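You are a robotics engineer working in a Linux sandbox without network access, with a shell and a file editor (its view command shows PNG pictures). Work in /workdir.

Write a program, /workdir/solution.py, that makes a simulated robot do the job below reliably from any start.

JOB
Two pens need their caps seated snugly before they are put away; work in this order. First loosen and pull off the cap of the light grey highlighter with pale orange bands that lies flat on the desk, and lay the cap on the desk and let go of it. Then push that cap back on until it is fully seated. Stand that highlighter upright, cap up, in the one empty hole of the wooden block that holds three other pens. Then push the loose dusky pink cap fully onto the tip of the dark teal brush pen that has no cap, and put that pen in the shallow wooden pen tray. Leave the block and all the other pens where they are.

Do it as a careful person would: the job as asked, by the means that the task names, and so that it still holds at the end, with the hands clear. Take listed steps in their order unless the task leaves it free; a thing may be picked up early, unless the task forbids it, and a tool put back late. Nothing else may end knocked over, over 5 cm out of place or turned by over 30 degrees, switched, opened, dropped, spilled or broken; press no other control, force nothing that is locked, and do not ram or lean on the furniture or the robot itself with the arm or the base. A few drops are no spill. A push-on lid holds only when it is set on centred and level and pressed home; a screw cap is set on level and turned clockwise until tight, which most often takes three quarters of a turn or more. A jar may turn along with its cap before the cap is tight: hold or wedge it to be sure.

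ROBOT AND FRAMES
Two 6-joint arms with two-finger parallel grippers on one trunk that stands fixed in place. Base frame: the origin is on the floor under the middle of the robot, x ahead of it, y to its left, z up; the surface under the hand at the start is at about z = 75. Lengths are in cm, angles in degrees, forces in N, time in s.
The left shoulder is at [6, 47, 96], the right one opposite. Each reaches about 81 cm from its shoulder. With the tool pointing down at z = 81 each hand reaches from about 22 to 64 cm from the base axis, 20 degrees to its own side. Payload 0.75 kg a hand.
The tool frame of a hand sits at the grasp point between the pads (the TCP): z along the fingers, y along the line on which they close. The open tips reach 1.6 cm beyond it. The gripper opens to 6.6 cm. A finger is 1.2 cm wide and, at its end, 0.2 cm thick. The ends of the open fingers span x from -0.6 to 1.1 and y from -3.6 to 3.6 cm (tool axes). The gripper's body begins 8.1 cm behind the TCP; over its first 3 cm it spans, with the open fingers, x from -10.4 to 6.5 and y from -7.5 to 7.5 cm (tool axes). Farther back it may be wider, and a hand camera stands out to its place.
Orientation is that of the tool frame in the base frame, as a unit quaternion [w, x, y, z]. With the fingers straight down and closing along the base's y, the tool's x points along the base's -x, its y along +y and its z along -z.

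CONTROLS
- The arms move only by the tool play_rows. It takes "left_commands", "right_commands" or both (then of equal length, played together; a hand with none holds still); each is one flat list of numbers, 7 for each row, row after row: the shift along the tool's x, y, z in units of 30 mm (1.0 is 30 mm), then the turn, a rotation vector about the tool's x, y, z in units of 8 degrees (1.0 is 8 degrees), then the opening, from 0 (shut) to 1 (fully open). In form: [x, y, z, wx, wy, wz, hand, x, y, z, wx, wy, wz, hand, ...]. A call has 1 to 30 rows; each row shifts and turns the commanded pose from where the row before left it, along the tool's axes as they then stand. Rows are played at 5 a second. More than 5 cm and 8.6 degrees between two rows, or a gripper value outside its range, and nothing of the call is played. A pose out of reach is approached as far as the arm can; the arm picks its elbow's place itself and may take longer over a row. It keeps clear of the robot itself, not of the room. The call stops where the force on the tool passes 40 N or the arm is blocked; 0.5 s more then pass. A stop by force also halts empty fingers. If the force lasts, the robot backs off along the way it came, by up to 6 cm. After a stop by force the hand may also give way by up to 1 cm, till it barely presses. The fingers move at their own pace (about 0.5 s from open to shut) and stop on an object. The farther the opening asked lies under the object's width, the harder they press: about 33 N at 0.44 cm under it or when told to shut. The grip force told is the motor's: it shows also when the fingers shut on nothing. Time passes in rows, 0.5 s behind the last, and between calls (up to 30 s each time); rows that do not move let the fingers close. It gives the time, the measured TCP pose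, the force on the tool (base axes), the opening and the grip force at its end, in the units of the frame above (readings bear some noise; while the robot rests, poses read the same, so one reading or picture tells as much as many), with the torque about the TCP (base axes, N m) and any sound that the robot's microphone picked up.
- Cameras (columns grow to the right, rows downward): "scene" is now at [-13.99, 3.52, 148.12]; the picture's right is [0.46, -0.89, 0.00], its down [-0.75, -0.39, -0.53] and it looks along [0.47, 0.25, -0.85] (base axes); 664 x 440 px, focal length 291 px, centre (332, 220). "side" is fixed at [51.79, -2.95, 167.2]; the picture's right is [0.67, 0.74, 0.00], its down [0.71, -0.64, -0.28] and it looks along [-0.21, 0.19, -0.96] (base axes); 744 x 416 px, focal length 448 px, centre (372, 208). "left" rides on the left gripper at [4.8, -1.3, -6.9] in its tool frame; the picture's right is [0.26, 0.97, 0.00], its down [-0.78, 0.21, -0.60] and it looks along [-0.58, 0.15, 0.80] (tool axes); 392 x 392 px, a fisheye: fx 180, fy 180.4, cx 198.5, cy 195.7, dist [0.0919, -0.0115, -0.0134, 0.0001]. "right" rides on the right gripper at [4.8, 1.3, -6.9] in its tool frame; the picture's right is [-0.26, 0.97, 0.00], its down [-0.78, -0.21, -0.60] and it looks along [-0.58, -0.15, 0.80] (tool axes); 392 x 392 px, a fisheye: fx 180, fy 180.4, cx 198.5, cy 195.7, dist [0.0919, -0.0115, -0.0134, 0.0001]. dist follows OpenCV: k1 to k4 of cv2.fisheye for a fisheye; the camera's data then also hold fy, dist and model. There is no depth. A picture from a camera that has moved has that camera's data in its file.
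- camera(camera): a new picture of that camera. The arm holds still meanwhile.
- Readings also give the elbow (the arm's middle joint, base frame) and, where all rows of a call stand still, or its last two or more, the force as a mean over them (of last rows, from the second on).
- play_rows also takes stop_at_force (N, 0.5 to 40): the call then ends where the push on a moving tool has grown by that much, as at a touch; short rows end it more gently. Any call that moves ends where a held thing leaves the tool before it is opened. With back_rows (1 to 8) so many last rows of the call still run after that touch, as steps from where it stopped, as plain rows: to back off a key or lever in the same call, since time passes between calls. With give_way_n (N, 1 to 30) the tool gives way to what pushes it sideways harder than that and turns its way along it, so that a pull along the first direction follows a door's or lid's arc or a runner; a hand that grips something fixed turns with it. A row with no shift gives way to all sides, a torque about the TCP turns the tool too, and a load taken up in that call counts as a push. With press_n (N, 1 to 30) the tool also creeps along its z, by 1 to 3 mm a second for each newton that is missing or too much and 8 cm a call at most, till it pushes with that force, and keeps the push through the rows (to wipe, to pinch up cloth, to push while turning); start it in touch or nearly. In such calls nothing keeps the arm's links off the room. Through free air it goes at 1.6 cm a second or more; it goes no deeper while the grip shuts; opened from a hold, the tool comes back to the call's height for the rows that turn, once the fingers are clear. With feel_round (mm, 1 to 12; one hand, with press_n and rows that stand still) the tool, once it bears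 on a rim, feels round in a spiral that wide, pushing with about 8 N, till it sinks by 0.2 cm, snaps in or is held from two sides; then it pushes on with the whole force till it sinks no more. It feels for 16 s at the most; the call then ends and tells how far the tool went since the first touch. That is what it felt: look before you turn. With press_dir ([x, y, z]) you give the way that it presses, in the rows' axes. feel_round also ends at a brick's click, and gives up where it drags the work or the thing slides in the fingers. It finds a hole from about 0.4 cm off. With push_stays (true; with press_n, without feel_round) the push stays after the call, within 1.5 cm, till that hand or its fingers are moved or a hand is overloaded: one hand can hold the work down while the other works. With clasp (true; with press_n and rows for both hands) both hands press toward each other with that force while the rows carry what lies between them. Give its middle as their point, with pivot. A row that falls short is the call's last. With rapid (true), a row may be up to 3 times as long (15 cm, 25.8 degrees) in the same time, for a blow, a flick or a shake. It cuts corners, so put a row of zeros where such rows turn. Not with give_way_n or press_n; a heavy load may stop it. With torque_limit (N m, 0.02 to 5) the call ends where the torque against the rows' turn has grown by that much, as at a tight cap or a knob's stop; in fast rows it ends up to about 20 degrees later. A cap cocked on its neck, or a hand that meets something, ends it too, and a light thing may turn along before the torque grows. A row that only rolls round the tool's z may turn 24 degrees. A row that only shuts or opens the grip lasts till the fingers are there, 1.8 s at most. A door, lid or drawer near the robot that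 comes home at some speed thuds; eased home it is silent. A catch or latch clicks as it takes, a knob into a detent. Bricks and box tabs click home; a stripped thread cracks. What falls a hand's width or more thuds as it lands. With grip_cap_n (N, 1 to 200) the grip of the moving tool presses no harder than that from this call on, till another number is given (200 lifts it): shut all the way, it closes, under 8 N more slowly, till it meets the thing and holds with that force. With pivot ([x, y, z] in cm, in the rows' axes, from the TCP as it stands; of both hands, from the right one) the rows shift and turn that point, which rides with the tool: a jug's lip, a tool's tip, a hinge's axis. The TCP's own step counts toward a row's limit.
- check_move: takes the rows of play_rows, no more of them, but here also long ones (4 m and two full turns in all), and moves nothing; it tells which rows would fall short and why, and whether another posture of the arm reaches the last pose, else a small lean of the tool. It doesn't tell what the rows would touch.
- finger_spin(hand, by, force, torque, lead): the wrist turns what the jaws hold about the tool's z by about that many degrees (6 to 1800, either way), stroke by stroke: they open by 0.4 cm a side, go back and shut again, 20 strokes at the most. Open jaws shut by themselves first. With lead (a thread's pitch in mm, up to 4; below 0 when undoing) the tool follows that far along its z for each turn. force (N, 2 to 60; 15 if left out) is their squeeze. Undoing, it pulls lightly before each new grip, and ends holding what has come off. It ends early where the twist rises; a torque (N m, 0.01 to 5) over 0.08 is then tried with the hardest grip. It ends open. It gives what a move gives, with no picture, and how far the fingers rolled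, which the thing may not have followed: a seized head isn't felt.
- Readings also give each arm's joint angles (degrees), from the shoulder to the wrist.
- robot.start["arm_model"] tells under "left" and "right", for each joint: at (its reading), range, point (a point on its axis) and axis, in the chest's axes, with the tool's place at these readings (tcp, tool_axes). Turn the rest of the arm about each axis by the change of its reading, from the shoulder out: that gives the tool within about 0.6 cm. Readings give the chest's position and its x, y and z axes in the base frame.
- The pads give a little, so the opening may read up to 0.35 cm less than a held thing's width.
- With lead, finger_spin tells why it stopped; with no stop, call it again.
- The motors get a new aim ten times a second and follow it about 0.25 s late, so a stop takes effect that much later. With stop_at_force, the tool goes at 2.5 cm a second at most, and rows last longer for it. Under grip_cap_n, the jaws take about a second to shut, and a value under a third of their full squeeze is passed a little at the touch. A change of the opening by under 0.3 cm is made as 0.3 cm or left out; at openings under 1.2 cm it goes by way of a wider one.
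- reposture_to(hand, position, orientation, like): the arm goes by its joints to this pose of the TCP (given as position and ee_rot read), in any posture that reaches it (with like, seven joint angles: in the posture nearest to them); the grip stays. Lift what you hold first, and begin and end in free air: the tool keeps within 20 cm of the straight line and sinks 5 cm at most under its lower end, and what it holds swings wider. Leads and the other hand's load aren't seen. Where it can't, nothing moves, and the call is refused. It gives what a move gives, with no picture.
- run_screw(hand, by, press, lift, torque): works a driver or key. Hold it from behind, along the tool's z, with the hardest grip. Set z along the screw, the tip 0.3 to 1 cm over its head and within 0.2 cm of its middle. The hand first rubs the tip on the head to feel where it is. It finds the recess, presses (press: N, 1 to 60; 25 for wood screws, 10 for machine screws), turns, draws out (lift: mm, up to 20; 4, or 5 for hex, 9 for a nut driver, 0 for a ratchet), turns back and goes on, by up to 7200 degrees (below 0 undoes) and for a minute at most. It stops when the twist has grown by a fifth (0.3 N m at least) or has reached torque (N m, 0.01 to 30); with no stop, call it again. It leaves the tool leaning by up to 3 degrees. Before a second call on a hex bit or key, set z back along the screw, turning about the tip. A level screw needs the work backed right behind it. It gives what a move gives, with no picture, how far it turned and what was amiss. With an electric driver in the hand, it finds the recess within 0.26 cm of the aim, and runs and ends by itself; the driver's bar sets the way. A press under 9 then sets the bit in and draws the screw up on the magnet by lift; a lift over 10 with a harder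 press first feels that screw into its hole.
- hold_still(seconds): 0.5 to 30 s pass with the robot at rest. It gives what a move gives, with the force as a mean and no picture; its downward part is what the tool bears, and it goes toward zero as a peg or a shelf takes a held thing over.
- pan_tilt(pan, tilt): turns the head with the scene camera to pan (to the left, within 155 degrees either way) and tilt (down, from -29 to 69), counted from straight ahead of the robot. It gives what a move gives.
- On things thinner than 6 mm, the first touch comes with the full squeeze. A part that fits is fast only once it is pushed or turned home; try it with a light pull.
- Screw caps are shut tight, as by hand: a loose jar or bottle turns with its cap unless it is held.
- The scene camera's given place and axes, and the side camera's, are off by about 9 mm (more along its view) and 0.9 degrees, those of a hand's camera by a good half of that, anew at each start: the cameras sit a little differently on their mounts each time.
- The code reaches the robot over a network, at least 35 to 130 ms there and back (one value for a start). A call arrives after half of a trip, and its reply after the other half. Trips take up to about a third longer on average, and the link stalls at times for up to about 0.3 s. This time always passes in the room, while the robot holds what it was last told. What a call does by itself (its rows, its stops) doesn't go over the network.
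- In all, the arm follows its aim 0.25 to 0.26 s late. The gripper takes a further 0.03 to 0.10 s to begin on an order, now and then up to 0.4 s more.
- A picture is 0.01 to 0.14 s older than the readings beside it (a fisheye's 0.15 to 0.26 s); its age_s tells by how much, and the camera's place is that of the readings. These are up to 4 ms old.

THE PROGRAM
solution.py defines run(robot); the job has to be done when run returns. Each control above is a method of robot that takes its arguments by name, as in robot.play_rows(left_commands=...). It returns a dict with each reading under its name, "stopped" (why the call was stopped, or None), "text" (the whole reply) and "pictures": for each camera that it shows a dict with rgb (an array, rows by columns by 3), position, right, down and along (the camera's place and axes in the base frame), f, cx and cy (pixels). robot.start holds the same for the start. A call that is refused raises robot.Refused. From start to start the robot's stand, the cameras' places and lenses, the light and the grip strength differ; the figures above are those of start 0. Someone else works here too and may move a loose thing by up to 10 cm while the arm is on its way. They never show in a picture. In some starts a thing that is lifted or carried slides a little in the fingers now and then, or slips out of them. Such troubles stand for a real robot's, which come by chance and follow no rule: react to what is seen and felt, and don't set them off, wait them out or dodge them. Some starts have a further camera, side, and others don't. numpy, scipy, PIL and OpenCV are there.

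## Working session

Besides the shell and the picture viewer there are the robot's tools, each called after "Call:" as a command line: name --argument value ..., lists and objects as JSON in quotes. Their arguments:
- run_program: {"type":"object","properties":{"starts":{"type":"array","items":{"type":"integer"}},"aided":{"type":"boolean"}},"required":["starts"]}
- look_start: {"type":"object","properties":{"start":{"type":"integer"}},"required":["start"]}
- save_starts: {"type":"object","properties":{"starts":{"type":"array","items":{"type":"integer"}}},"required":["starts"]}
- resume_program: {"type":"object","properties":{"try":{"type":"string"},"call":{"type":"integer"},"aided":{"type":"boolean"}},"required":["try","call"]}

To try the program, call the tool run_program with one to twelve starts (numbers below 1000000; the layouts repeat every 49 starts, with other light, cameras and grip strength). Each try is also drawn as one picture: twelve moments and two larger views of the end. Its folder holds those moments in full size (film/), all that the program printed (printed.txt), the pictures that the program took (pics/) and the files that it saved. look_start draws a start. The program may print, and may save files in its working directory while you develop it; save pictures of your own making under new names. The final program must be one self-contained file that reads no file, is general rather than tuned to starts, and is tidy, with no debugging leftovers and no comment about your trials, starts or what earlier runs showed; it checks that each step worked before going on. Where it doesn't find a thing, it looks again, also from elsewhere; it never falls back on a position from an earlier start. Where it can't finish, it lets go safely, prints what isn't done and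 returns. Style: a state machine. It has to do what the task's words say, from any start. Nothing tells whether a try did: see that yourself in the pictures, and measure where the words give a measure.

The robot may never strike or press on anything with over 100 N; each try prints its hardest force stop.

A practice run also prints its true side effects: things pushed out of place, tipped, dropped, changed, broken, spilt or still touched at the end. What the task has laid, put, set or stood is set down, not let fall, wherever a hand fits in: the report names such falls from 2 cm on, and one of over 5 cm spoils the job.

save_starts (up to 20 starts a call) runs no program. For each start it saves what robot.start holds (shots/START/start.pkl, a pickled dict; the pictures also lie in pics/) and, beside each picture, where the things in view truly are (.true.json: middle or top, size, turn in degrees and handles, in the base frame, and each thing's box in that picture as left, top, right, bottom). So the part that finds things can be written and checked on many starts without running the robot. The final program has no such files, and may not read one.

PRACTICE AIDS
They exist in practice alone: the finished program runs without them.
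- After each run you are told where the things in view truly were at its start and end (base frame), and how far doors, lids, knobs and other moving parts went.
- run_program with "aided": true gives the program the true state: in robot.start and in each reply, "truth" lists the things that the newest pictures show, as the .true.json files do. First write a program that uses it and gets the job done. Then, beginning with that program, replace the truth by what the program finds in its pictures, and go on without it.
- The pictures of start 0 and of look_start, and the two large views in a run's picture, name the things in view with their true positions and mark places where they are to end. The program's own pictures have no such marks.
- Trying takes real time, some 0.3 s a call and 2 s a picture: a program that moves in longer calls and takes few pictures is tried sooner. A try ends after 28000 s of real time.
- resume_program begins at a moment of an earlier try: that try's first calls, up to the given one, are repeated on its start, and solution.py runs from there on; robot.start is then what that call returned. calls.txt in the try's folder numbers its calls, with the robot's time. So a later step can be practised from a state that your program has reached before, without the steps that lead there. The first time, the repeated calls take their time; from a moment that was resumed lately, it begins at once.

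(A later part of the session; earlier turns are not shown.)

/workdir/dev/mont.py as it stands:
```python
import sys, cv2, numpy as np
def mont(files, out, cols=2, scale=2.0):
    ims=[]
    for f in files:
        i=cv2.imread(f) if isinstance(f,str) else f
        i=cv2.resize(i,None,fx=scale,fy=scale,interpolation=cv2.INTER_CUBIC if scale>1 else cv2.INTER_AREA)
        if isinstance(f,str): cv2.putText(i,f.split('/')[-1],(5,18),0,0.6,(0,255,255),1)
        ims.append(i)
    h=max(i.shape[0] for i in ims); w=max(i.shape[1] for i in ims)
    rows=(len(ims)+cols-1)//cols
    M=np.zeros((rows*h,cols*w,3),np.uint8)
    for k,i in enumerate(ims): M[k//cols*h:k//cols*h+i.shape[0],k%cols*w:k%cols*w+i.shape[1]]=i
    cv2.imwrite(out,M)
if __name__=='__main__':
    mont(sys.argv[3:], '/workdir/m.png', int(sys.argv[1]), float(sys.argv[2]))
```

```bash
    def __init__(self, hands, pen, pen_arm):
        self.hands, self.rig, self.pen, self.cap = hands, hands.rig, pen, pen.cap
        self.pen_arm, self.cap_arm = pen_arm, hands.rig.other(pen_arm)

    def poses(self):
        return self.pen_arm.hand * self.pen.hold, self.cap_arm.hand * self.cap.hold

    def misfit(self):
        """The cap's mouth against the pen's shoulder: cm along the pen, cm aside, degrees of tilt."""
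        pen, cap = self.poses()
        mouth = pen.local(cap.p)
        return mouth[0], norm(mouth[1:]), angle_between(pen.R[:, 0], cap.R[:, 0])

    def plan(self):
        """Poses of pen and cap, joined, that both arms reach well and that their cameras see from two sides."""
        clearance, best = self.hands.desk.clearance(), (-np.inf, None, None)
        towards = 90 * self.cap_arm.outward[1]
        for x, y, turn in product((30, 36), (-14, -8, -2, 4, 10), (-20, 0, 20)):
            frame, options = level((x, y, DESK + 9), towards + turn), []
            for arm, thing in ((self.pen_arm, self.pen), (self.cap_arm, self.cap)):
                options.append([])
                for roll in range(-60, 61, 15):
                    pose = rolled(frame, roll)
                    q = arm.chain.posture(pose * thing.hold.inverse())
                    if arm.chain.margin(q) < 3:
                        continue
                    balls = arm.balls(q)
                    if height(balls) > 3.5 and self.rig.room(balls) > 2.5:
                        backdrop = clearance(pose.point([[0, 0, -9 / pose.R[2, 2]]]))[0]
                        options[-1].append((min(arm.chain.margin(q), 22), min(backdrop, 5), roll, pose))
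            for pen, cap in product(*options):
                worth = (min(pen[0], cap[0]) + pen[1] + cap[1] + min(clearance(frame.p[None])[0], 8)
                         - 0.15 * abs(abs(pen[2] - cap[2]) - 90))
                if 70 < abs(pen[2] - cap[2]) < 110:
                    best = best_of([best, (worth, pen[3], cap[3])])
        if best[1] is None:
            raise Trouble("there is no room for both hands to work")
        return best[1:]

    def clasp(self):
        """The empty hand takes hold of the cap that is on the pen."""
        rig, arm, pen, cap = self.rig, self.cap_arm, self.pen, self.cap
        cap.hold = hold_for(cap.grasp.places[0], cap.grasp.facing, 28)
        pen_pose, cap_pose = self.plan()
        rig.travel(self.pen_arm, pen_pose * pen.hold.inverse())
        rig.grip(arm, 5.0)
        rig.travel(arm, cap_pose.shifted(7 * cap_pose.R[:, 2]) * cap.hold.inverse())
        for above, width, slack in ((3, 4.5, FAR), (1.2, 3.0, NEAR), (-0.15, 3.0, NEAR), (-0.15, 2.2, NEAR)):
            look = Look(rig, self.pen_arm, arm)
            look.see_load(self.pen_arm)
            look.see(arm, pen.shape, look.loads[self.pen_arm], slack, 0.35, pen.name)
            look.keep()
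            seat = upright(self.poses()[0], cap_pose.R[:, 2])
            rig.grip(arm, width)
            rig.move({arm: seat.shifted(above * seat.R[:, 2]) * cap.hold.inverse()}, 0.12, 2)
        rig.grip(arm, 0)
        if not 0.6 < arm.width < 1.7:
            raise Trouble(f"the fingers missed the {cap.name}")
        cap.hold = centred(arm.hand.inverse() * self.poses()[0])
        arm.load, pen.capped = cap, False

    def observe(self, slack=NEAR):
        """Both cameras look at both things."""
        pen_arm, cap_arm = self.pen_arm, self.cap_arm
        look, showing = Look(self.rig, pen_arm, cap_arm), self.pen.showing(self.misfit()[0])
        look.see_load(pen_arm, showing)
        look.see_load(cap_arm)
        look.see(cap_arm, showing, look.loads[pen_arm], slack, 0.25, self.pen.name)
        look.see(pen_arm, self.cap.shape, look.loads[cap_arm], slack, 0.25, self.cap.name)
        look.keep()
        return self.misfit()

    def align(self, gap, free=True):
        """Takes the cap onto the pen's axis, its mouth so far from the shoulder."""
        pen, cap = self.poses()
        goal = self.cap_arm.hand.turned(turning(cap.R[:, 0], pen.R[:, 0]), cap.p).shifted(pen.point(gap * EX) - cap.p)
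        self.rig.move({self.cap_arm: goal}, 0.1, 2 if free else 1, free)

    def draw_apart(self, stays):
        axis = self.poses()[0].R[:, 0]
        stays[self.cap_arm] = stays[self.cap_arm].shifted(axis * (self.pen.tip_length + 2.5))
        self.rig.move(stays, free=False)

    def pull_off(self):
        rig, axis = self.rig, self.poses()[0].R[:, 0]
        stays = {arm: arm.hand for arm in rig.arms}
        parted = rig.squeeze({self.pen_arm: -axis, self.cap_arm: axis}, np.arange(2, 21.0),
                             lambda: "pop" in rig.sounds or self.misfit()[0] > 1.2)
        if not parted:
            self.let_go()
            raise Trouble(f"the {self.cap.name} does not come off")
        self.draw_apart(stays)
        if self.observe()[0] < self.pen.tip_length:
            raise Trouble(f"the {self.cap.name} is not clear of the pen")

    def meet(self):
        """Brings pen and cap face to face."""
        pen_pose, cap_pose = self.plan()
        self.rig.travel(self.pen_arm, pen_pose * self.pen.hold.inverse())
        self.rig.travel(self.cap_arm, slid(cap_pose, self.pen.tip_length + 3.5) * self.cap.hold.inverse())
        self.observe(FAR)

    def thread(self):
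        """Slides the cap over the tip by sight, going on only while they are in line."""
        clear = self.pen.tip_length + 0.7
        wanted = clear
        for _ in range(16):
            self.align(wanted, free=wanted > self.pen.tip_length)
            gap, aside, tilt = self.observe()
            if gap < 0.55 and aside < 0.25:
                return
            if aside > 0.35 or gap > wanted + 1.0:
                wanted = clear
            elif aside < (0.12 if wanted == clear else 0.2) and tilt < 2.5:
                wanted = max(min(wanted, gap) - 1.2, 0.1)
        self.draw_apart({arm: arm.hand for arm in self.rig.arms})
        raise Trouble(f"the {self.cap.name} does not go over the tip")

    def press(self):
        """Pushes the cap home till it snaps."""
        rig = self.rig
        for _ in range(3):
            axis = self.poses()[0].R[:, 0]
            snapped = rig.squeeze({self.pen_arm: axis, self.cap_arm: -axis}, np.arange(2, 27.0, 2),
                                  lambda: "snap" in rig.sounds)
            rig.play({arm: [arm.rest(arm.q)] * 2 for arm in rig.arms})
            gap = self.observe()[0]
            if snapped and gap < 0.4:
                return self.let_go()
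            self.align(0.3, free=False)
        self.draw_apart({arm: arm.hand for arm in rig.arms})
        raise Trouble(f"the {self.cap.name} does not snap on")

    def let_go(self):
        """The cap stays on the pen, and its hand withdraws."""
        arm, away = self.cap_arm, self.poses()[1].R @ [0.4, 0, 1]
        arm.load, self.pen.capped = None, True
        self.rig.grip(arm, 3.5)
        self.rig.move({arm: arm.hand.shifted(6 * away)}, free=False)
E
cat > p_put.py <<'E'


# ---------------------------------------------------------------- putting the pens away

STANDING_GRASP, STANDING_LEANS = Grasp((-3.3,), -1), (28, 22)
BLOCK_FAR, BLOCK_NEAR = (1.8, 1.8, 1.2, 3, 3, 5), (0.5, 0.5, 0.5, 2, 2, 2)


class Standing:
    """One hand stands the highlighter in the block's empty hole while the other one's camera watches from the side."""

    def __init__(self, hands, arm):
        self.hands, self.rig, self.desk = hands, hands.rig, hands.desk
        self.pen, self.arm, self.watcher = hands.desk.marker, arm, hands.rig.other(arm)

    def mouth(self):
        return self.desk.block.pose.point(self.desk.hole * EX)

    def stood(self, above, behind):
        """The pen upright with its foot so far over the hole's mouth, for a hand that comes from a direction."""
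        return upright(Pose(self.mouth() + (above - self.pen.shape.back) * UP, turning(EX, UP)), behind)

    def plan(self, hold):
        """The direction from which the hand best comes."""
        def ease(behind):
            return min(self.hands.ease(self.arm, self.stood(above, behind) * hold.inverse(), 2.6)
                       for above in (4, 0, -HOLE_DEPTH))
        free_end = self.desk.block.pose.R[:, 0] * np.sign(self.desk.hole)
        worth, behind = best_of((ease(way) + 4 * way @ free_end, way) for way in map(heading, range(0, 360, 10)))
        if worth < 0:
            raise Trouble("the hole is out of reach")
        return behind

    def watch(self, behind, hold):
        """Takes the other hand's camera to where it sees the hole across the first one's line of sight."""
        arm, best = self.watcher, (-np.inf, None)
        others = np.vstack([self.arm.balls(self.arm.chain.posture(self.stood(above, behind) * hold.inverse()))
                            for above in (4, -HOLE_DEPTH)])
        for turn, spin in product((-110, -95, -80, -65, 65, 80, 95, 110), range(-60, 61, 20)):
            way = rotation(UP * rad(turn)) @ -behind * np.cos(rad(38)) - UP * np.sin(rad(38))
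            right = unit(np.cross(way, UP))
            axes = np.column_stack([right, np.cross(way, right), way]) @ rotation(UP * rad(spin)) @ rotation(EX * -0.4)
            goal = Pose(self.mouth() + 3 * UP - 20 * way, axes) * arm.mount.inverse()
            ease = self.hands.ease(arm, goal, 6.6)
            if ease > 0:
                balls = arm.balls(arm.chain.posture(goal), 6.6)
                room = min(ball_gap(balls, others), self.rig.room(balls), 5)
                best = best_of([best, (ease + 6 * room - 0.2 * abs(abs(turn) - 90) - 0.08 * abs(spin), goal)])
        if best[1] is None:
            raise Trouble("the hole cannot be watched")
        self.rig.grip(arm, 6.6)
        self.rig.travel(arm, best[1])
        self.observe([arm], BLOCK_FAR)

    def observe(self, arms, slack):
        """Looks at the block, and at the pen where it is near."""
        look, block = Look(self.rig, *arms), self.desk.block
        body = Body(block.pose, (0.5, 0.5, 0.02, 0.2, 0.2, 3))
        for arm in arms:
            look.see(arm, block.shape, body, slack, 0.25, block.name)
        if self.arm in arms:
            out = self.pen.shape.back - min(self.misfit()[0], 0)
            showing = Rod([(max(p[0], out), *p[1:]) for p in self.pen.shape.pieces if p[1] > out + 0.2],
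                          back_end=self.misfit()[0] > 0)
            look.see(self.watcher, showing, look.loads[self.arm], NEAR, 0.25, self.pen.name)
            look.see(self.arm, showing, look.loads[self.arm], (0.2, 0.08, 0.2, 0, 1, 1))
        look.keep()
        block.pose = body.pose

    def misfit(self):
        """The pen against the hole: cm that its foot is over the mouth, cm aside at the mouth, degrees of tilt."""
        pen = self.arm.hand * self.pen.hold
        foot = pen.point(self.pen.shape.back * EX)
        nearest = pen.point(max(self.pen.shape.back, pen.local(self.mouth())[0]) * EX)
        return foot[2] - self.mouth()[2], norm((nearest - self.mouth())[:2]), angle_between(pen.R[:, 0], UP)

    def insert(self, behind):
        """Lowers the pen into the hole by sight, going on only while it is in line."""
        rig, arm, both = self.rig, self.arm, [self.watcher, self.arm]
        rig.travel(arm, self.stood(3.5, behind).shifted(2.5 * behind) * self.pen.hold.inverse())
        self.observe(both, BLOCK_FAR)
        wanted, bottom = 0.9, 0.2 - HOLE_DEPTH
        for _ in range(14):
            rig.move({arm: self.stood(wanted, behind) * self.pen.hold.inverse()}, 0.1, 2 if wanted > 0 else 1, wanted > 0)
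            self.observe(both, BLOCK_NEAR)
            above, aside, tilt = self.misfit()
            if above < bottom + 0.5 and aside < 0.5:
                return
            if aside > 0.5 or (wanted < 0 and above > -0.3):
                wanted = 0.9
            elif wanted < 0 or (aside < 0.12 and tilt < 2.5):
                wanted = max(min(wanted, above) - 1.9, bottom)
        raise Trouble(f"the {self.pen.name} does not go into the hole")

    def let_go(self, behind):
        arm = self.arm
        self.rig.play({arm: [arm.rest(arm.q)]})
        arm.load = None
        self.rig.grip(arm, 2.8)
        self.rig.move({arm: arm.hand.shifted(6 * behind + 2 * UP)}, free=False)

    def stands(self):
        """Whether the watching camera shows the capped pen upright in the hole and all the way down."""
        look, block = Look(self.rig, self.watcher), self.desk.block
        body = Body(block.pose, (0.5, 0.5, 0.02, 0.2, 0.2, 3))
        look.see(self.watcher, block.shape, body, BLOCK_NEAR, 0.25, block.name)
        look.keep()
        block.pose = body.pose
        out = self.pen.shape.back + HOLE_DEPTH
        showing = Rod([(max(p[0], out), *p[1:]) for p in self.pen.shape.pieces if p[1] > out + 0.2], back_end=False)
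        home = self.stood(-HOLE_DEPTH, EX)
        score, pose = look.views[self.watcher].climb(showing, home, (0.4, 0.3, 0.3, 0, 2, 2))
        return score > 0.5 and norm(pose.p - home.p) < 1.0


def tray_lane(hands, arm):
    """A pose for an arm's load on the free part of the tray's floor, in the tray's frame."""
    desk, pen, best = hands.desk, arm.load, (-np.inf, None)
    clearance = desk.clearance(holders=False)
    for y, turn in product(np.arange(-10, 10.1, 0.5), (0, 8, -8, 14, -14, 180, 188, 172, 194, 166)):
        lane = slid(level((0, y, TRAY_FLOOR - TRAY_RIM + 0.58), turn), -pen.shape.centre[0])
        balls = pen.balls(desk.tray.pose * lane)
        beside = min(clearance(balls[1:-1]).min() - 0.6, TRAY_HALF[1] - np.abs(pen.balls(lane)[:, 1]).max() - 0.6)
        ends = TRAY_HALF[0] - np.abs(pen.balls(lane)[:, 0]).max() - 0.5 * abs(lane.R[1, 0])
        if beside > 1:
            ease = hands.ease(arm, desk.tray.pose * lane * pen.hold.inverse())
            if ease > 1:
                best = best_of([best, (min(beside, 2.5) + 3 * ends + 0.1 * ease, lane)])
    if best[1] is None:
        raise Trouble("the tray has no free place in reach")
    return best[1]


def lay_in_tray(hands, arm):
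    """Lays an arm's load in the tray by sight of the rim, and checks that it lies on the floor."""
    rig, tray, pen = hands.rig, hands.desk.tray, arm.load
    lane = tray_lane(hands, arm)

    def observe(slack):
        look, body = Look(rig, arm), Body(tray.pose, (0.5, 0.5, 0.02, 0.2, 0.2, 2))
        look.see(arm, tray.shape, body, slack, 0.25, tray.name)
        if arm.load:
            look.see_load(arm)
        look.keep()
        tray.pose = body.pose
        return look

    rig.travel(arm, (tray.pose * lane).shifted(7 * UP) * pen.hold.inverse())
    for above, slack in ((3.5, BLOCK_FAR), (1.8, BLOCK_NEAR), (1.5, BLOCK_NEAR)):
        observe(slack)
        rig.move({arm: (tray.pose * lane).shifted(above * UP) * pen.hold.inverse()}, 0.15, 2)
    hands.set_down(arm, tray.pose * lane)
    look, body = observe(BLOCK_NEAR), Body(pen.pose, (1, 1, 0.3, 0, 3, 5))
    look.see(arm, pen.shape, body, (1, 1, 0.3, 0, 2, 4), 0.45, pen.name)
    pen.pose = body.pose
    if not inside(pen.balls(pen.pose)[:, :3], tray.pose, TRAY_HALF + 0.2).all():
        raise Trouble(f"the {pen.name} lies on the tray's rim")
E
cat > p_job.py <<'E'


# ---------------------------------------------------------------- the job

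class Job:
    """The state machine. Each state does one step, checks it and names the next state."""

    STEPS = {"uncap": "pull the cap off the highlighter", "lay_cap": "lay that cap on the desk",
             "recap": "push that cap back on", "stand": "stand the highlighter in the block",
             "cap_brush": "push the pink cap onto the brush pen", "put_in_tray": "put the brush pen in the tray"}
    TRIES = 6

    def __init__(self, robot):
        self.robot, self.rig, self.desk = robot, Rig(robot), Desk()
        self.hands = Hands(self.rig, self.desk)
        self.left, self.right = self.rig.arms
        self.todo, self.failures = list(self.STEPS), Counter()

    def run(self):
        state = "prepare"
        while state:
            try:
                state = getattr(self, state)()
            except (Trouble, self.robot.Refused) as trouble:
                step = self.todo[0] if self.todo else "finish"
                print(f"{state}: {trouble}")
                self.failures[step] += 1
                state = "recover" if self.failures[step] < self.TRIES else "give_up"

    def done(self, step):
        self.todo.remove(step)
        return self.todo[0] if self.todo else "finish"

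    def prepare(self):
        """Takes the hands out of the head's sight and finds how their cameras sit."""
        start = self.robot.start
        self.rig.boxes["unseen"] = (level((50, 0, DESK), 0), np.array([28, 60, 16.0]))
        for arm in self.rig.arms:
            self.rig.grip(arm, 6.6)
            self.rig.park(arm)
            calibrate(arm, [(start["pictures"][arm.side], start[arm.side + "_gripper_width"]),
                            (self.robot.camera(camera=arm.side)["pictures"][arm.side], arm.width)])
        return "survey"

    def views(self):
        """Views of the desk: from the head, turned this way and that, then from the hands."""
        for pan, tilt in ((5, 52), (-15, 60), (25, 60)):
            self.rig.read(self.robot.pan_tilt(pan=pan, tilt=tilt))
            picture = self.robot.camera(camera="scene")["pictures"]["scene"]
            yield View(picture, Body(camera_pose(picture)))
        for arm, y in ((self.right, -12), (self.left, 24), (self.right, 0)):
            self.rig.grip(arm, 6.6)
            self.rig.travel(arm, Pose((36, y, 101), grasp_frame(EX, -UP, 30)))
            yield Look(self.rig, arm).views[arm]
            self.rig.park(arm)

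    def wanted(self):
        """The loose things that the next steps work on."""
        marker, brush = self.desk.marker, self.desk.brush
        pen = brush if "stand" not in self.todo else marker
        return [pen] if pen.capped else [pen, pen.cap]

    def survey(self):
        """Finds the block, the tray and the things that are needed next."""
        desk, missing = self.desk, [self.desk.block, self.desk.tray] + self.wanted()
        for thing in desk.things():
            thing.pose = None
        for count, view in enumerate(self.views()):
            if count == 0:
                desk.bare = TopView(view, 0).bare()
            if desk.block in missing and desk.find_block(view):
                missing.remove(desk.block)
            if desk.tray in missing and desk.find_tray(view):
                missing.remove(desk.tray)
            if desk.block not in missing and desk.tray not in missing:
                self.rig.boxes = {"stand": OWN_STAND, **desk.boxes()}
                missing = [thing for thing in missing if not desk.find(thing, view)]
            if not missing:
                return self.todo[0]
        raise Trouble(f"the {missing[0].name} is not to be seen")

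    def uncap(self):
        marker = self.desk.marker
        self.hands.take(self.right, marker)
        if marker.capped:
            capping = Capping(self.hands, marker, self.right)
            capping.clasp()
            capping.pull_off()
        return self.done("uncap")

    def lay_cap(self):
        cap = self.desk.marker.cap
        self.hands.take(self.left, cap)
        self.hands.lay(self.left, (self.left, cap.grasp))
        return self.done("lay_cap")

    def seat(self, pen, arm):
        capping, other = Capping(self.hands, pen, arm), self.rig.other(arm)
        if not pen.capped:
            self.hands.bring_in_reach(other, pen.cap, pen.cap.grasp)
        self.hands.take(arm, pen)
        if pen.capped:
            capping.clasp()
            capping.pull_off()
        else:
            self.hands.take(other, pen.cap)
            capping.meet()
        capping.thread()
        capping.press()
        self.rig.park(other)

    def recap(self):
        self.seat(self.desk.marker, self.right)
        return self.done("recap")

    def stand(self):
        arm, marker = self.right, self.desk.marker
        if arm.load:
            self.hands.lay(arm, (arm, STANDING_GRASP, STANDING_LEANS))
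        standing, hold = Standing(self.hands, arm), hold_for(STANDING_GRASP.places[0], STANDING_GRASP.facing, 28)
        self.hands.take(arm, marker, STANDING_GRASP, STANDING_LEANS)
        standing.watch(standing.plan(marker.hold), marker.hold)
        behind = standing.plan(marker.hold)
        standing.insert(behind)
        standing.let_go(behind)
        if not standing.stands():
            raise Trouble("the highlighter does not stand in the hole")
        self.done("stand")
        return "recover"

    def cap_brush(self):
        self.seat(self.desk.brush, self.left)
        return self.done("cap_brush")

    def put_in_tray(self):
        self.hands.take(self.left, self.desk.brush)
        lay_in_tray(self.hands, self.left)
        return self.done("put_in_tray")

    def finish(self):
        for arm in self.rig.arms:
            self.rig.park(arm)

    def recover(self):
        """Empties the hands with care and takes them out of the way."""
        rig = self.rig
        for arm in rig.arms:
            if arm.load and arm.width < 0.4:
                arm.load = None
        for arm in sorted(rig.arms, key=lambda arm: bool(arm.load)):
            if arm.load:
                self.hands.lay(arm)
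            rig.park(arm)
        return "survey"

    def give_up(self):
        print("Not done:", "; ".join(self.STEPS[step] for step in self.todo))


def run(robot):
    Job(robot).run()
E
python - <<'E'
s=open('p_arm.py').read()
s=s.replace('''    def room(self, balls):
        return min(box_gap(balls, *box) for box in self.boxes.values())''','''    def room(self, balls, but=None):
        return min(box_gap(balls, *box) for name, box in self.boxes.items() if name != but)''')
a=s.index("    def squeeze(")
s=s[:a]+'''    def squeeze(self, pushes, forces, enough):
        """Both hands stay in place and exert a growing force, {arm: direction}, till it is enough."""
        stay, self.sounds = {arm: arm.q.copy() for arm in pushes}, ""
        for force in forces:
            self.play({arm: [arm.rest(stay[arm], force * way)] * 2 for arm, way in pushes.items()})
            if enough():
                return True
        return False
'''
s=s.replace('''        arm.opening = float(np.clip(width / 6.6, 0, 1))
        self.play({arm: [arm.aim] * 4})''','''        opening = float(np.clip(width / 6.6, 0, 1))
        if opening != arm.opening:
            arm.opening = opening
            self.play({arm: [arm.aim] * 4})''')
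open('p_arm.py','w').write(s)
E
cat > dbg.py <<'E'


import pickle, time, traceback, functools, os
np.set_printoptions(precision=2, suppress=True, linewidth=200)
LOG = open('log.txt', 'w')
def say(*a):
    print(*a, file=LOG, flush=True)
class Spy:
    def __init__(s, robot):
        s.r = robot; s.start = robot.start; s.Refused = robot.Refused; s.log = []; s.n = 0; s.last = robot.start; s.truth = {}
        s.upd(robot.start)
    def upd(s, rep):
        for t in rep.get('truth', []): s.truth[t['name']] = dict(t, call=s.n)
    def __getattr__(s, name):
        def call(**kw):
            rep = getattr(s.r, name)(**kw); s.n += 1
            if 'time' in rep: s.last = rep
            s.upd(rep)
            if rep.get('stopped') or 'heard' in rep.get('text', ''):
                say('  !!', s.n, name, rep.get('stopped'), [l for l in rep['text'].split('\n') if 'heard' in l])
            if hasattr(s, 'hook'): s.hook(name, kw, rep)
            return rep
        return call
SPY = None
TRUE = {'highlighter': 'apricot highlighter', "highlighter's cap": 'apricot highlighter cap', 'pink cap': 'rose pen cap', 'brush pen': 'rose brush pen'}
def tru(thing):
    t = SPY.truth.get(TRUE[thing.name])
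    return '' if not t or t['call'] < SPY.n - 2 else f"true {t['centre']} y{t['yaw']} t{t['tilt']}"
def fp(p): return f"{p.p} hd {np.degrees(np.arctan2(p.R[1,0],p.R[0,0])):.1f} el {np.degrees(np.arcsin(np.clip(p.R[2,0],-1,1))):.1f}"
def fhold(h):
    c = h.local(PINCH); return f"hold at {c[0]:.2f} y {c[1]:.2f} deep {c[2]:.2f} lean {np.degrees(np.arcsin(abs(h.R[2,0]))):.1f} yaw {np.degrees(np.arcsin(h.R[1,0])):.1f}"
def draw(view, sights, Z=2):
    im = cv2.resize(np.ascontiguousarray(view.rgb[..., ::-1].astype(np.uint8)), None, fx=Z, fy=Z, interpolation=cv2.INTER_CUBIC)
    for S in sights:
        if S.view is not view: continue
        px = S.outline(S.body.place())[1]
        for p, g in zip(px, np.sqrt(S.weights / S.shape.weight)):
            a = tuple(np.round(((p + .5) * Z - .5) * 16).clip(-1e5, 1e5).astype(int).tolist())
            cv2.circle(im, a, 18, (0, int(255 * min(1, 2 * g)), int(255 * min(1, 2 - 2 * g))), -1, cv2.LINE_AA, 4)
    return im
def dump(look, tag=''):
    os.makedirs('looks', exist_ok=True)
    for arm, v in look.views.items():
        im = draw(v, look.sights); cv2.putText(im, f'{SPY.n} {arm.side} {tag}', (4, 20), 0, .7, (255, 255, 255), 2)
        cv2.imwrite(f'look_{SPY.n:03d}_{arm.side[0]}.jpg', im, [1, 88])
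def wrap(cls, name, after=None, before=None):
    f = getattr(cls, name)
    @functools.wraps(f)
    def g(self, *a, **k):
        if before: before(self, *a, **k)
        r = f(self, *a, **k)
        if after: after(self, r, *a, **k)
        return r
    setattr(cls, name, g)
def _keep(look, r):
    dump(look)
    say(f'   look {SPY.n}', [round(S.score(), 2) for S in look.sights])
    for arm in look.hands:
        say(f'      {arm.side[0]} w {arm.width} bias', arm.bias.p, np.degrees(rotation_vector(arm.bias.R)), *((fhold(arm.load.hold), tru(arm.load)) if arm.load else ()))
wrap(Look, 'keep', _keep)
_see = Look.see
def see(self, arm, shape, body, slack, least=0.0, name=None):
    try: return _see(self, arm, shape, body, slack, least, name)
    except Trouble:
        S = Sight(self.views[arm], shape, body); sc = S.seek(slack); S.measure(body.place(), 2); self.sights.append(S); dump(self, 'FAIL'); say('   see failed', SPY.n, arm.side, name, round(sc, 2)); raise
Look.see = see
wrap(Rig, 'move', lambda s, r, goals, *a, **k: say(f'   move {SPY.n}', *(f"{arm.side[0]} err {arm.hand.point(PINCH) - g.point(PINCH)} {arm.hand.gap(g)[1]:.1f}deg at {arm.hand.point(PINCH)}" for arm, g in goals.items())))
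wrap(Rig, 'travel', lambda s, r, arm, g: say(f'   travel {SPY.n} {arm.side[0]} to', g.point(PINCH), 'err', arm.hand.point(PINCH) - g.point(PINCH), 'margin', round(arm.chain.margin(arm.q)), np.degrees(arm.q).round()))
wrap(Hands, 'recognise', lambda s, r, arm, t: say('  recognised', t.name, t.capped, fp(slid(t.pose, t.shape.centre[0])), tru(t)))
wrap(Hands, 'pinch', None, lambda s, t, pick: say('  pinch', t.name, pick.arm.side, round(pick.ease, 1), fhold(pick.hold), 'roll', pick.roll))
wrap(Hands, 'free_place', lambda s, r, *a: say('  place', fp(r)))
wrap(Desk, 'find', lambda s, r, t, v, near=None: say('  find', t.name, r, r and fp(slid(t.pose, t.shape.centre[0])), r and round(v.rate(t.shape, t.pose), 2), tru(t)))
wrap(Desk, 'find_block', lambda s, r, v: say('  block', r, r and (fp(s.block.pose), s.hole, round(v.rate(s.block.shape, s.block.pose), 2))))
wrap(Desk, 'find_tray', lambda s, r, v: say('  tray', r, r and (fp(s.tray.pose), round(v.rate(s.tray.shape, s.tray.pose), 2))))
wrap(Capping, 'plan', lambda s, r: say('  meeting', fp(r[0]), 'ups', r[0].R[:, 2], r[1].R[:, 2]))
def _obs(s, r, *a):
    T = [SPY.truth.get(TRUE[t.name]) for t in (s.pen, s.cap)]
    say('  MISFIT', np.array(r), 'true gap', T[0] and T[1] and round(norm(np.subtract(T[0]['centre'], T[1]['centre'])) + s.pen.forms[False][0].centre[0] - s.cap.shape.centre[0], 2))
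wrap(Capping, 'observe', _obs)
wrap(Standing, 'observe', lambda s, r, *a: say('  HOLE', s.mouth(), s.arm.load and np.array(s.misfit()), tru(s.pen)))
wrap(Standing, 'plan', lambda s, r, *a: say('  behind', r))
wrap(Standing, 'stands', lambda s, r, *a: say('  stands', r, tru(s.pen)))
def snapshot(job):
    robot = job.robot; job.robot = job.rig.robot = None
    try: pickle.dump(job.__dict__, open(f'state_{SPY.n:03d}.pkl', 'wb'))
    except Exception as e: say('no snapshot', e)
    job.robot = job.rig.robot = robot
for _n in list(Job.STEPS) + ['prepare', 'survey', 'finish', 'recover', 'give_up']:
    wrap(Job, _n, None, (lambda n: lambda s: say(f'== {n} call {SPY.n} t {SPY.last["time"]} cpu {time.process_time():.0f}'))(_n))
_init = Trouble.__init__
def _trouble(self, *a):
    _init(self, *a); say('  TROUBLE', SPY.n, *a)
Trouble.__init__ = _trouble
def run(robot):
    global SPY
    SPY = Spy(robot); job = Job(SPY); job.TRIES = int(DEV_TRIES)
    try: job.run()
    except Exception: say(traceback.format_exc()); print(traceback.format_exc()[-600:])
    say('END', SPY.n, SPY.last['time'], job.todo)
E
cat > build.sh <<'E'
#!/bin/bash
cd /workdir/dev
P="p_geom.py p_arm.py p_see.py p_shape.py p_find.py p_work.py p_cap.py p_put.py p_job.py"
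if [ "$1" = final ]; then cat $P > ../solution.py; else (cat $P; echo "DEV_TRIES = ${1:-1}"; cat dbg.py $2) > ../solution.py; fi
python -m py_compile ../solution.py && wc -l ../solution.py
E
chmod +x build.sh; ./build.sh 1
```

```text
1724 ../solution.py
```

Call:
run_program --starts '[0]' --aided true

```text
start 0: the program ran to its end; ended at 4 s after 1 calls; force stops 0; side effects: none; picture: runs/011_start0/film.png
truly, at the start (base frame, cm): apricot highlighter middle [54.2, -3.0, 75.6], turned -90.0 degrees; marker stand's hole top [52.0, 4.1, 75.4], turned -90.0 degrees; rose brush pen middle [54.1, 23.0, 75.5], turned -90.0 degrees; pen tray top [33.0, 26.0, 75.5], turned -90.0 degrees; blush highlighter cap middle [51.9, 6.7, 87.2], turned 0.0 degrees; sepia fineliner cap middle [51.9, 9.3, 87.2], turned 0.0 degrees; black fineliner cap middle [51.9, 11.9, 87.2], turned 0.0 degrees; rose pen cap middle [35.6, 7.0, 75.6], turned -90.0 degrees; blush highlighter middle [52.0, 6.7, 81.6], turned 0.0 degrees; sepia fineliner middle [52.0, 9.3, 81.6], turned 0.0 degrees; black fineliner middle [52.0, 11.9, 81.6], turned 0.0 degrees; marker stand middle [52.0, 8.0, 77.9], turned -90.0 degrees; misspelt label middle [49.5, -14.0, 75.0], turned -66.0 degrees; eraser middle [25.0, -18.0, 75.6], turned -90.0 degrees; label printer's power key middle [56.6, -13.4, 78.8], slid to -0.0 (shut 0.0, open 0.2); brick brush pen middle [32.5, 24.3, 76.0], turned -90.0 degrees
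truly, at the end (base frame, cm): apricot highlighter middle [54.2, -3.0, 75.6], turned -90.0 degrees; marker stand's hole top [52.0, 4.1, 75.4], turned -90.0 degrees; rose brush pen middle [54.1, 23.0, 75.5], turned -90.0 degrees; pen tray top [33.0, 26.0, 75.5], turned -90.0 degrees; blush highlighter cap middle [51.9, 6.7, 87.2], turned 0.0 degrees; sepia fineliner cap middle [51.9, 9.3, 87.2], turned 0.0 degrees; moss brush pen middle [32.5, 36.6, 76.0], turned -90.0 degrees; black fineliner cap middle [51.9, 11.9, 87.2], turned 0.0 degrees; coral brush pen middle [32.6, 34.5, 76.0], turned -90.0 degrees; rose pen cap middle [35.6, 7.0, 75.6], turned -90.0 degrees; plum brush pen middle [32.7, 32.5, 76.0], turned -90.0 degrees; blush highlighter middle [52.0, 6.7, 81.6], turned 0.0 degrees; sky brush pen middle [32.5, 30.4, 76.0], turned -90.0 degrees; moss pen cap middle [40.0, 36.6, 76.1], turned -90.0 degrees; coral pen cap middle [40.1, 34.5, 76.1], turned -90.0 degrees; sepia fineliner middle [52.0, 9.3, 81.6], turned 0.0 degrees
truly, parts that move: label printer's power key slides from 0 (shut) to 2 (open) mm: -0 at the start, -0 to -0 on the way, -0 at the end
ne 1676, in g
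    r = f(self, *a, **k)
  File "solution.py", line 399, in travel
    self.follow({arm: path})
    ~~~~~~~~~~~^^^^^^^^^^^^^
  File "solution.py", line 356, in follow
    self.play(aims)
    ~~~~~~~~~^^^^^^
  File "solution.py", line 341, in play
    reply = self.read(self.robot.play_rows(**commands))
                      ~~~~~~~~~~~~~~~~~~~~^^^^^^^^^^^^
  File "solution.py", line 1646, in call
    if hasattr(s, 'hook'): s.hook(name, kw, rep)
                           ~~~~~~^^^^^^^^^^^^^^^
TypeError: Spy.__getattr__.<locals>.call() takes 0 positional arguments but 3 were given
```

```bash
cd /workdir/dev; sed -i "/hasattr(s, 'hook')/d" dbg.py; ./build.sh 1
```

```text
1723 ../solution.py
```

Call:
run_program --starts '[0]' --aided true

```text
start 0: the program ran to its end; ended at 199 s after 97 calls; force stops 0; side effects: highlighter apricot is still touched; highlighter apricot/cap is still touched; picture: runs/012_start0/film.png
truly, at the start (base frame, cm): apricot highlighter middle [54.2, -3.0, 75.6], turned -90.0 degrees; marker stand's hole top [52.0, 4.1, 75.4], turned -90.0 degrees; rose brush pen middle [54.1, 23.0, 75.5], turned -90.0 degrees; pen tray top [33.0, 26.0, 75.5], turned -90.0 degrees; blush highlighter cap middle [51.9, 6.7, 87.2], turned 0.0 degrees; sepia fineliner cap middle [51.9, 9.3, 87.2], turned 0.0 degrees; black fineliner cap middle [51.9, 11.9, 87.2], turned 0.0 degrees; rose pen cap middle [35.6, 7.0, 75.6], turned -90.0 degrees; blush highlighter middle [52.0, 6.7, 81.6], turned 0.0 degrees; sepia fineliner middle [52.0, 9.3, 81.6], turned 0.0 degrees; black fineliner middle [52.0, 11.9, 81.6], turned 0.0 degrees; marker stand middle [52.0, 8.0, 77.9], turned -90.0 degrees; misspelt label middle [49.5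, -14.0, 75.0], turned -66.0 degrees; eraser middle [25.0, -18.0, 75.6], turned -90.0 degrees; label printer's power key middle [56.6, -13.4, 78.8], slid to -0.0 (shut 0.0, open 0.2); brick brush pen middle [32.5, 24.3, 76.0], turned -90.0 degrees
truly, at the end (base frame, cm): apricot highlighter middle [35.6, -12.3, 83.7], turned 5.0 degrees; marker stand's hole top [52.0, 4.1, 75.4], turned -90.0 degrees; rose brush pen middle [54.1, 23.0, 75.5], turned -90.0 degrees; pen tray top [33.0, 26.0, 75.5], turned -90.0 degrees; apricot highlighter cap middle [35.5, 0.9, 82.6], turned 1.0 degrees; rose pen cap middle [35.6, 7.0, 75.6], turned -90.0 degrees; eraser middle [25.0, -18.0, 75.6], turned -90.0 degrees; misspelt label middle [49.5, -14.0, 75.0], turned -66.0 degrees; blush highlighter middle [52.0, 6.7, 81.6], turned 0.0 degrees; blush highlighter cap middle [51.9, 6.7, 87.2], turned 0.0 degrees; sepia fineliner middle [52.0, 9.3, 81.6], turned 0.0 degrees; marker stand middle [52.0, 8.0, 77.9], turned -90.0 degrees; sepia fineliner cap middle [51.9, 9.3, 87.2], turned 0.0 degrees; black fineliner middle [52.0, 11.9, 81.6], turned 0.0 degrees; black fineliner cap middle [51.9, 11.9, 87.2], turned 0.0 degrees; label printer's power key middle [56.6, -13.4, 78.8], slid to -0.0 (shut 0.0, open 0.2)
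truly, parts that move: label printer's power key slides from 0 (shut) to 2 (open) mm: -0 at the start, -0 to -0 on the way, -0 at the end; print key slides from 0 (shut) to 2 (open) mm: -0 at the start, -0 to -0 on the way, -0 at the end; cassette flap turns from 0 (shut) to 110 (open) degrees: -0 at the start, -0 to -0 on the way, -0 at the end
recap: the highlighter's cap does not show where it should be
Not done: push that cap back on; stand the highlighter in the block; push the pink cap onto the brush pen; put the brush pen in the tray
```

```bash
cd /workdir/runs; cat $(ls -d 0*_start* | tail -1)/log.txt | cut -c1-220
```

```text
== prepare call 0 t 0.0 cpu 0
   travel 1 l to [29.65 42.   98.85] err [ 0.01 -0.04 -0.12] margin 48 [ 12. -20. 122.   0.  78.  12.]
   travel 3 r to [ 29.65 -42.    98.85] err [ 0.22  0.26 -0.15] margin 48 [ 11. -20. 122.   1.  78.  11.]
== survey call 4 t 10.7 cpu 1
  block True ('[53.29  9.19 80.8 ] hd 88.6 el -0.0', np.float64(-3.9), 0.55)
  tray True ('[33.62 27.88 76.6 ] hd -179.4 el -0.0', 0.45)
  find highlighter True [56.18 -1.92 75.55] hd -0.3 el -0.0 0.63 true [54.2, -3.0, 75.6] y-90.0 t90
== uncap call 6 t 12.4 cpu 7
   travel 9 r to [54.17 -4.39 83.16] err [-0.04  0.12  0.98] margin 21 [  44.   44.   68.  -13.   36. -122.]
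   look 10 [0.88]
      r w 5.52 bias [ 0.35 -0.15  0.61] [ 0.78 -0.58 -0.4 ]
  recognised highlighter True [55.27 -2.29 75.55] hd -1.7 el 0.0 true [54.2, -3.0, 75.6] y-90.0 t90
  pinch highlighter right 5.8 hold at -5.20 y 0.00 deep -0.00 lean 28.0 yaw 0.0 roll 18
   move 13 r err [-0.06  0.06  0.07] 0.2deg at [53.17 -3.24 78.95]
   look 14 [0.85]
      r w 4.48 bias [ 0.32 -0.51  0.6 ] [ 1.22 -0.39 -0.41]
   move 16 r err [-0.01  0.08  0.01] 0.1deg at [53.24 -2.61 76.79]
   look 17 [0.79]
      r w 2.8 bias [ 0.26 -0.68  0.61] [ 1.31 -0.3  -0.42]
   move 18 r err [-0.07  0.09 -0.02] 0.2deg at [53.2  -2.55 76.47]
   move 19 r err [0.16 0.16 0.7 ] 0.8deg at [53.44 -2.13 76.15]
   move 22 r err [0.05 0.16 0.39] 0.5deg at [53.39 -2.15 80.84]
   look 23 [0.75]
      r w 0.96 bias [ 0.26 -0.68  0.61] [ 1.31 -0.3  -0.42] hold at -5.11 y -0.02 deep 0.39 lean 28.4 yaw 1.2 true [54.3, -2.7, 80.5] y-92.0 t89
  meeting [36. -8. 84.] hd 90.0 el 0.0 ups [ 0.5  -0.    0.87] [-0.87  0.    0.5 ]
   travel 26 r to [ 36.21 -13.11  84.32] err [-0.01 -0.08 -0.1 ] margin 36 [ 31.  34.  92.  42.  71. 107.]
   travel 29 l to [29.94 -5.9  87.5 ] err [0.21 0.24 0.33] margin 28 [  79.   34.  100.  -98.   43. -128.]
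   look 31 [0.77, 0.76]
      r w 0.96 bias [-0.42 -0.1  -0.39] [ 0.97 -3.79 -1.67] hold at -5.12 y -0.02 deep 0.43 lean 28.2 yaw 0.5 true [35.6, -12.3, 83.4] y4.0 t93
      l w 5.0 bias [-0.51  0.22 -0.19] [-2.23  0.67  3.45]
   move 34 l err [ 0.   -0.07 -0.25] 0.2deg at [32.91 -6.82 85.13]
   look 36 [0.78, 0.74]
      r w 0.96 bias [-0.46 -0.14 -0.35] [ 1.1  -3.93 -1.86] hold at -5.12 y -0.02 deep 0.45 lean 28.0 yaw 0.5 true [35.6, -12.3, 83.4] y4.0 t93
      l w 4.48 bias [-0.53  0.16 -0.16] [-2.19  0.81  3.48]
   move 39 l err [ 0.14 -0.16  0.1 ] 0.4deg at [34.54 -6.86 84.6 ]
   look 41 [0.75, 0.73]
      r w 0.96 bias [-0.46 -0.12 -0.32] [ 1.05 -3.89 -1.75] hold at -5.12 y -0.03 deep 0.45 lean 28.0 yaw 0.4 true [35.6, -12.3, 83.5] y4.0 t93
      l w 3.0 bias [-0.5   0.14 -0.17] [-2.13  0.74  3.42]
   move 43 l err [0.14 0.02 0.12] 0.4deg at [35.73 -6.61 83.92]
   look 45 [0.61, 0.7]
      r w 0.96 bias [-0.47 -0.1  -0.33] [ 1.26 -3.12 -2.09] hold at -5.15 y -0.03 deep 0.46 lean 29.1 yaw 0.3 true [35.6, -12.3, 83.5] y4.0 t93
      l w 3.0 bias [-0.51  0.15 -0.19] [-1.79  1.19  2.76]
   move 48 l err [ 0.09  0.06 -0.08] 0.3deg at [35.6  -6.54 83.74]
  !! 53 play_rows None ['heard: pop']
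   move 54 l err [ 0.06 -0.21  0.17] 0.6deg at [35.27 -1.88 83.74] r err [ 0.21 -0.02  0.1 ] 0.5deg at [ 36.48 -13.82  84.65]
   look 56 [0.75, 0.58, 0.73, 0.1]
      r w 0.96 bias [-0.6  -0.15 -0.31] [ 0.87 -4.43 -1.3 ] hold at -5.10 y -0.03 deep 0.43 lean 28.1 yaw 0.6 true [35.8, -12.3, 83.6] y4.0 t95
      l w 1.0 bias [-0.61  0.05 -0.19] [-2.1   0.12  3.67] hold at 2.10 y 0.03 deep -0.18 lean 27.2 yaw 0.1 true [34.6, -2.0, 83.1] y5.0 t93
  MISFIT [5.06 0.31 2.51] true gap 4.76
== lay_cap call 56 t 109.0 cpu 11
  place [38.   -4.8  75.55] hd 90.0 el 0.0
   travel 60 l to [37.97 -2.7  78.87] err [-0.3  -0.16  0.3 ] margin 25 [ 52.  44.  77.  26.  40. 123.]
   move 61 l err [ 0.06 -0.12  0.24] 0.3deg at [38.04 -2.83 78.81]
   move 62 l err [-0.05 -0.06  0.09] 0.4deg at [37.92 -2.76 78.05]
   move 63 l err [-0.05 -0.25  0.13] 0.2deg at [37.93 -2.95 77.5 ]
   move 64 l err [-0.04 -0.14  0.08] 0.2deg at [37.93 -2.85 76.85]
   move 65 l err [-0.08 -0.06 -0.  ] 0.2deg at [37.9  -2.76 76.17]
   move 66 l err [-0.21 -0.04 -0.28] 0.4deg at [37.76 -2.74 75.28]
   move 67 l err [-0.14 -0.2   0.18] 0.2deg at [37.83 -2.91 75.15]
   move 68 l err [ 0.09 -0.43  0.9 ] 0.5deg at [38.06 -3.13 75.26]
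   move 71 l err [ 0.04 -0.22  0.28] 0.3deg at [38.09 -3.5  78.71]
   move 73 l err [ 0.03 -0.21  0.57] 0.4deg at [38.15 -3.69 82.29]
   look 74 [0.86]
      l w 5.52 bias [ 0.16 -0.19 -0.5 ] [ 1.13 -0.12 -1.47]
  recognised highlighter's cap False [37.94 -3.68 75.55] hd 86.9 el -0.0 true [38.2, -4.4, 75.6] y-7.0 t91
== recap call 74 t 151.6 cpu 12
   travel 75 l to [37.95 -3.38 83.55] err [-0.2  -0.05 -0.55] margin 28 [ 51.  42.  73.  26.  47. 123.]
   look 76 [0.84]
      l w 5.52 bias [ 0.22 -0.11 -0.46] [ 0.57  0.15 -0.59]
  recognised highlighter's cap False [37.81 -3.72 75.55] hd 85.7 el -0.0 true [38.2, -4.4, 75.6] y-7.0 t91
  pinch highlighter's cap left 20.0 hold at 2.10 y 0.00 deep -0.00 lean 28.0 yaw 0.0 roll 0
   move 78 l err [ 0.09 -0.07  0.04] 0.1deg at [37.93 -3.48 79.09]
   look 79 [0.83]
      l w 4.52 bias [ 0.07 -0.09 -0.74] [ 0.67  0.22 -0.83]
   move 82 l err [ 0.16 -0.19  0.22] 0.4deg at [38.   -3.65 77.07]
   look 83 [0.83]
      l w 2.8 bias [-0.04 -0.07 -0.75] [ 0.89  0.39 -1.25]
   move 85 l err [-0.1  -0.   -0.24] 0.2deg at [37.75 -3.47 76.31]
   move 86 l err [-0.1  -0.14  0.35] 0.4deg at [37.75 -3.61 75.8 ]
   move 89 l err [-0.07 -0.03 -0.02] 0.3deg at [37.21 -3.6  80.26]
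   look 90 [0.66]
      l w 1.0 bias [-0.04 -0.07 -0.75] [ 0.89  0.39 -1.25] hold at 1.99 y 0.03 deep 0.20 lean 29.4 yaw 0.2 true [37.4, -4.4, 80.2] y-8.0 t91
  meeting [36. -8. 84.] hd 90.0 el 0.0 ups [ 0.5  -0.    0.87] [-0.87  0.    0.5 ]
   travel 91 r to [ 36.24 -13.1   84.36] err [ 0.01 -0.09  0.24] margin 37 [ 31.  33.  92.  42.  71. 108.]
   travel 95 l to [35.81 -0.16 84.07] err [ 0.01  0.23 -0.51] margin 24 [  69.   34.  111. -123.   39. -108.]
  TROUBLE 97 the highlighter's cap does not show where it should be
   see failed 97 right highlighter's cap 0.0
== give_up call 97 t 198.5 cpu 14
END 97 198.5 ['recap', 'stand', 'cap_brush', 'put_in_tray']
```

```bash
cd /workdir/runs/012_start0; python ../../dev/mont.py 3 0.8 look_045_r.jpg look_056_r.jpg look_097_r.jpg look_045_l.jpg look_056_l.jpg look_097_l.jpg
```

```text
(no output)
```

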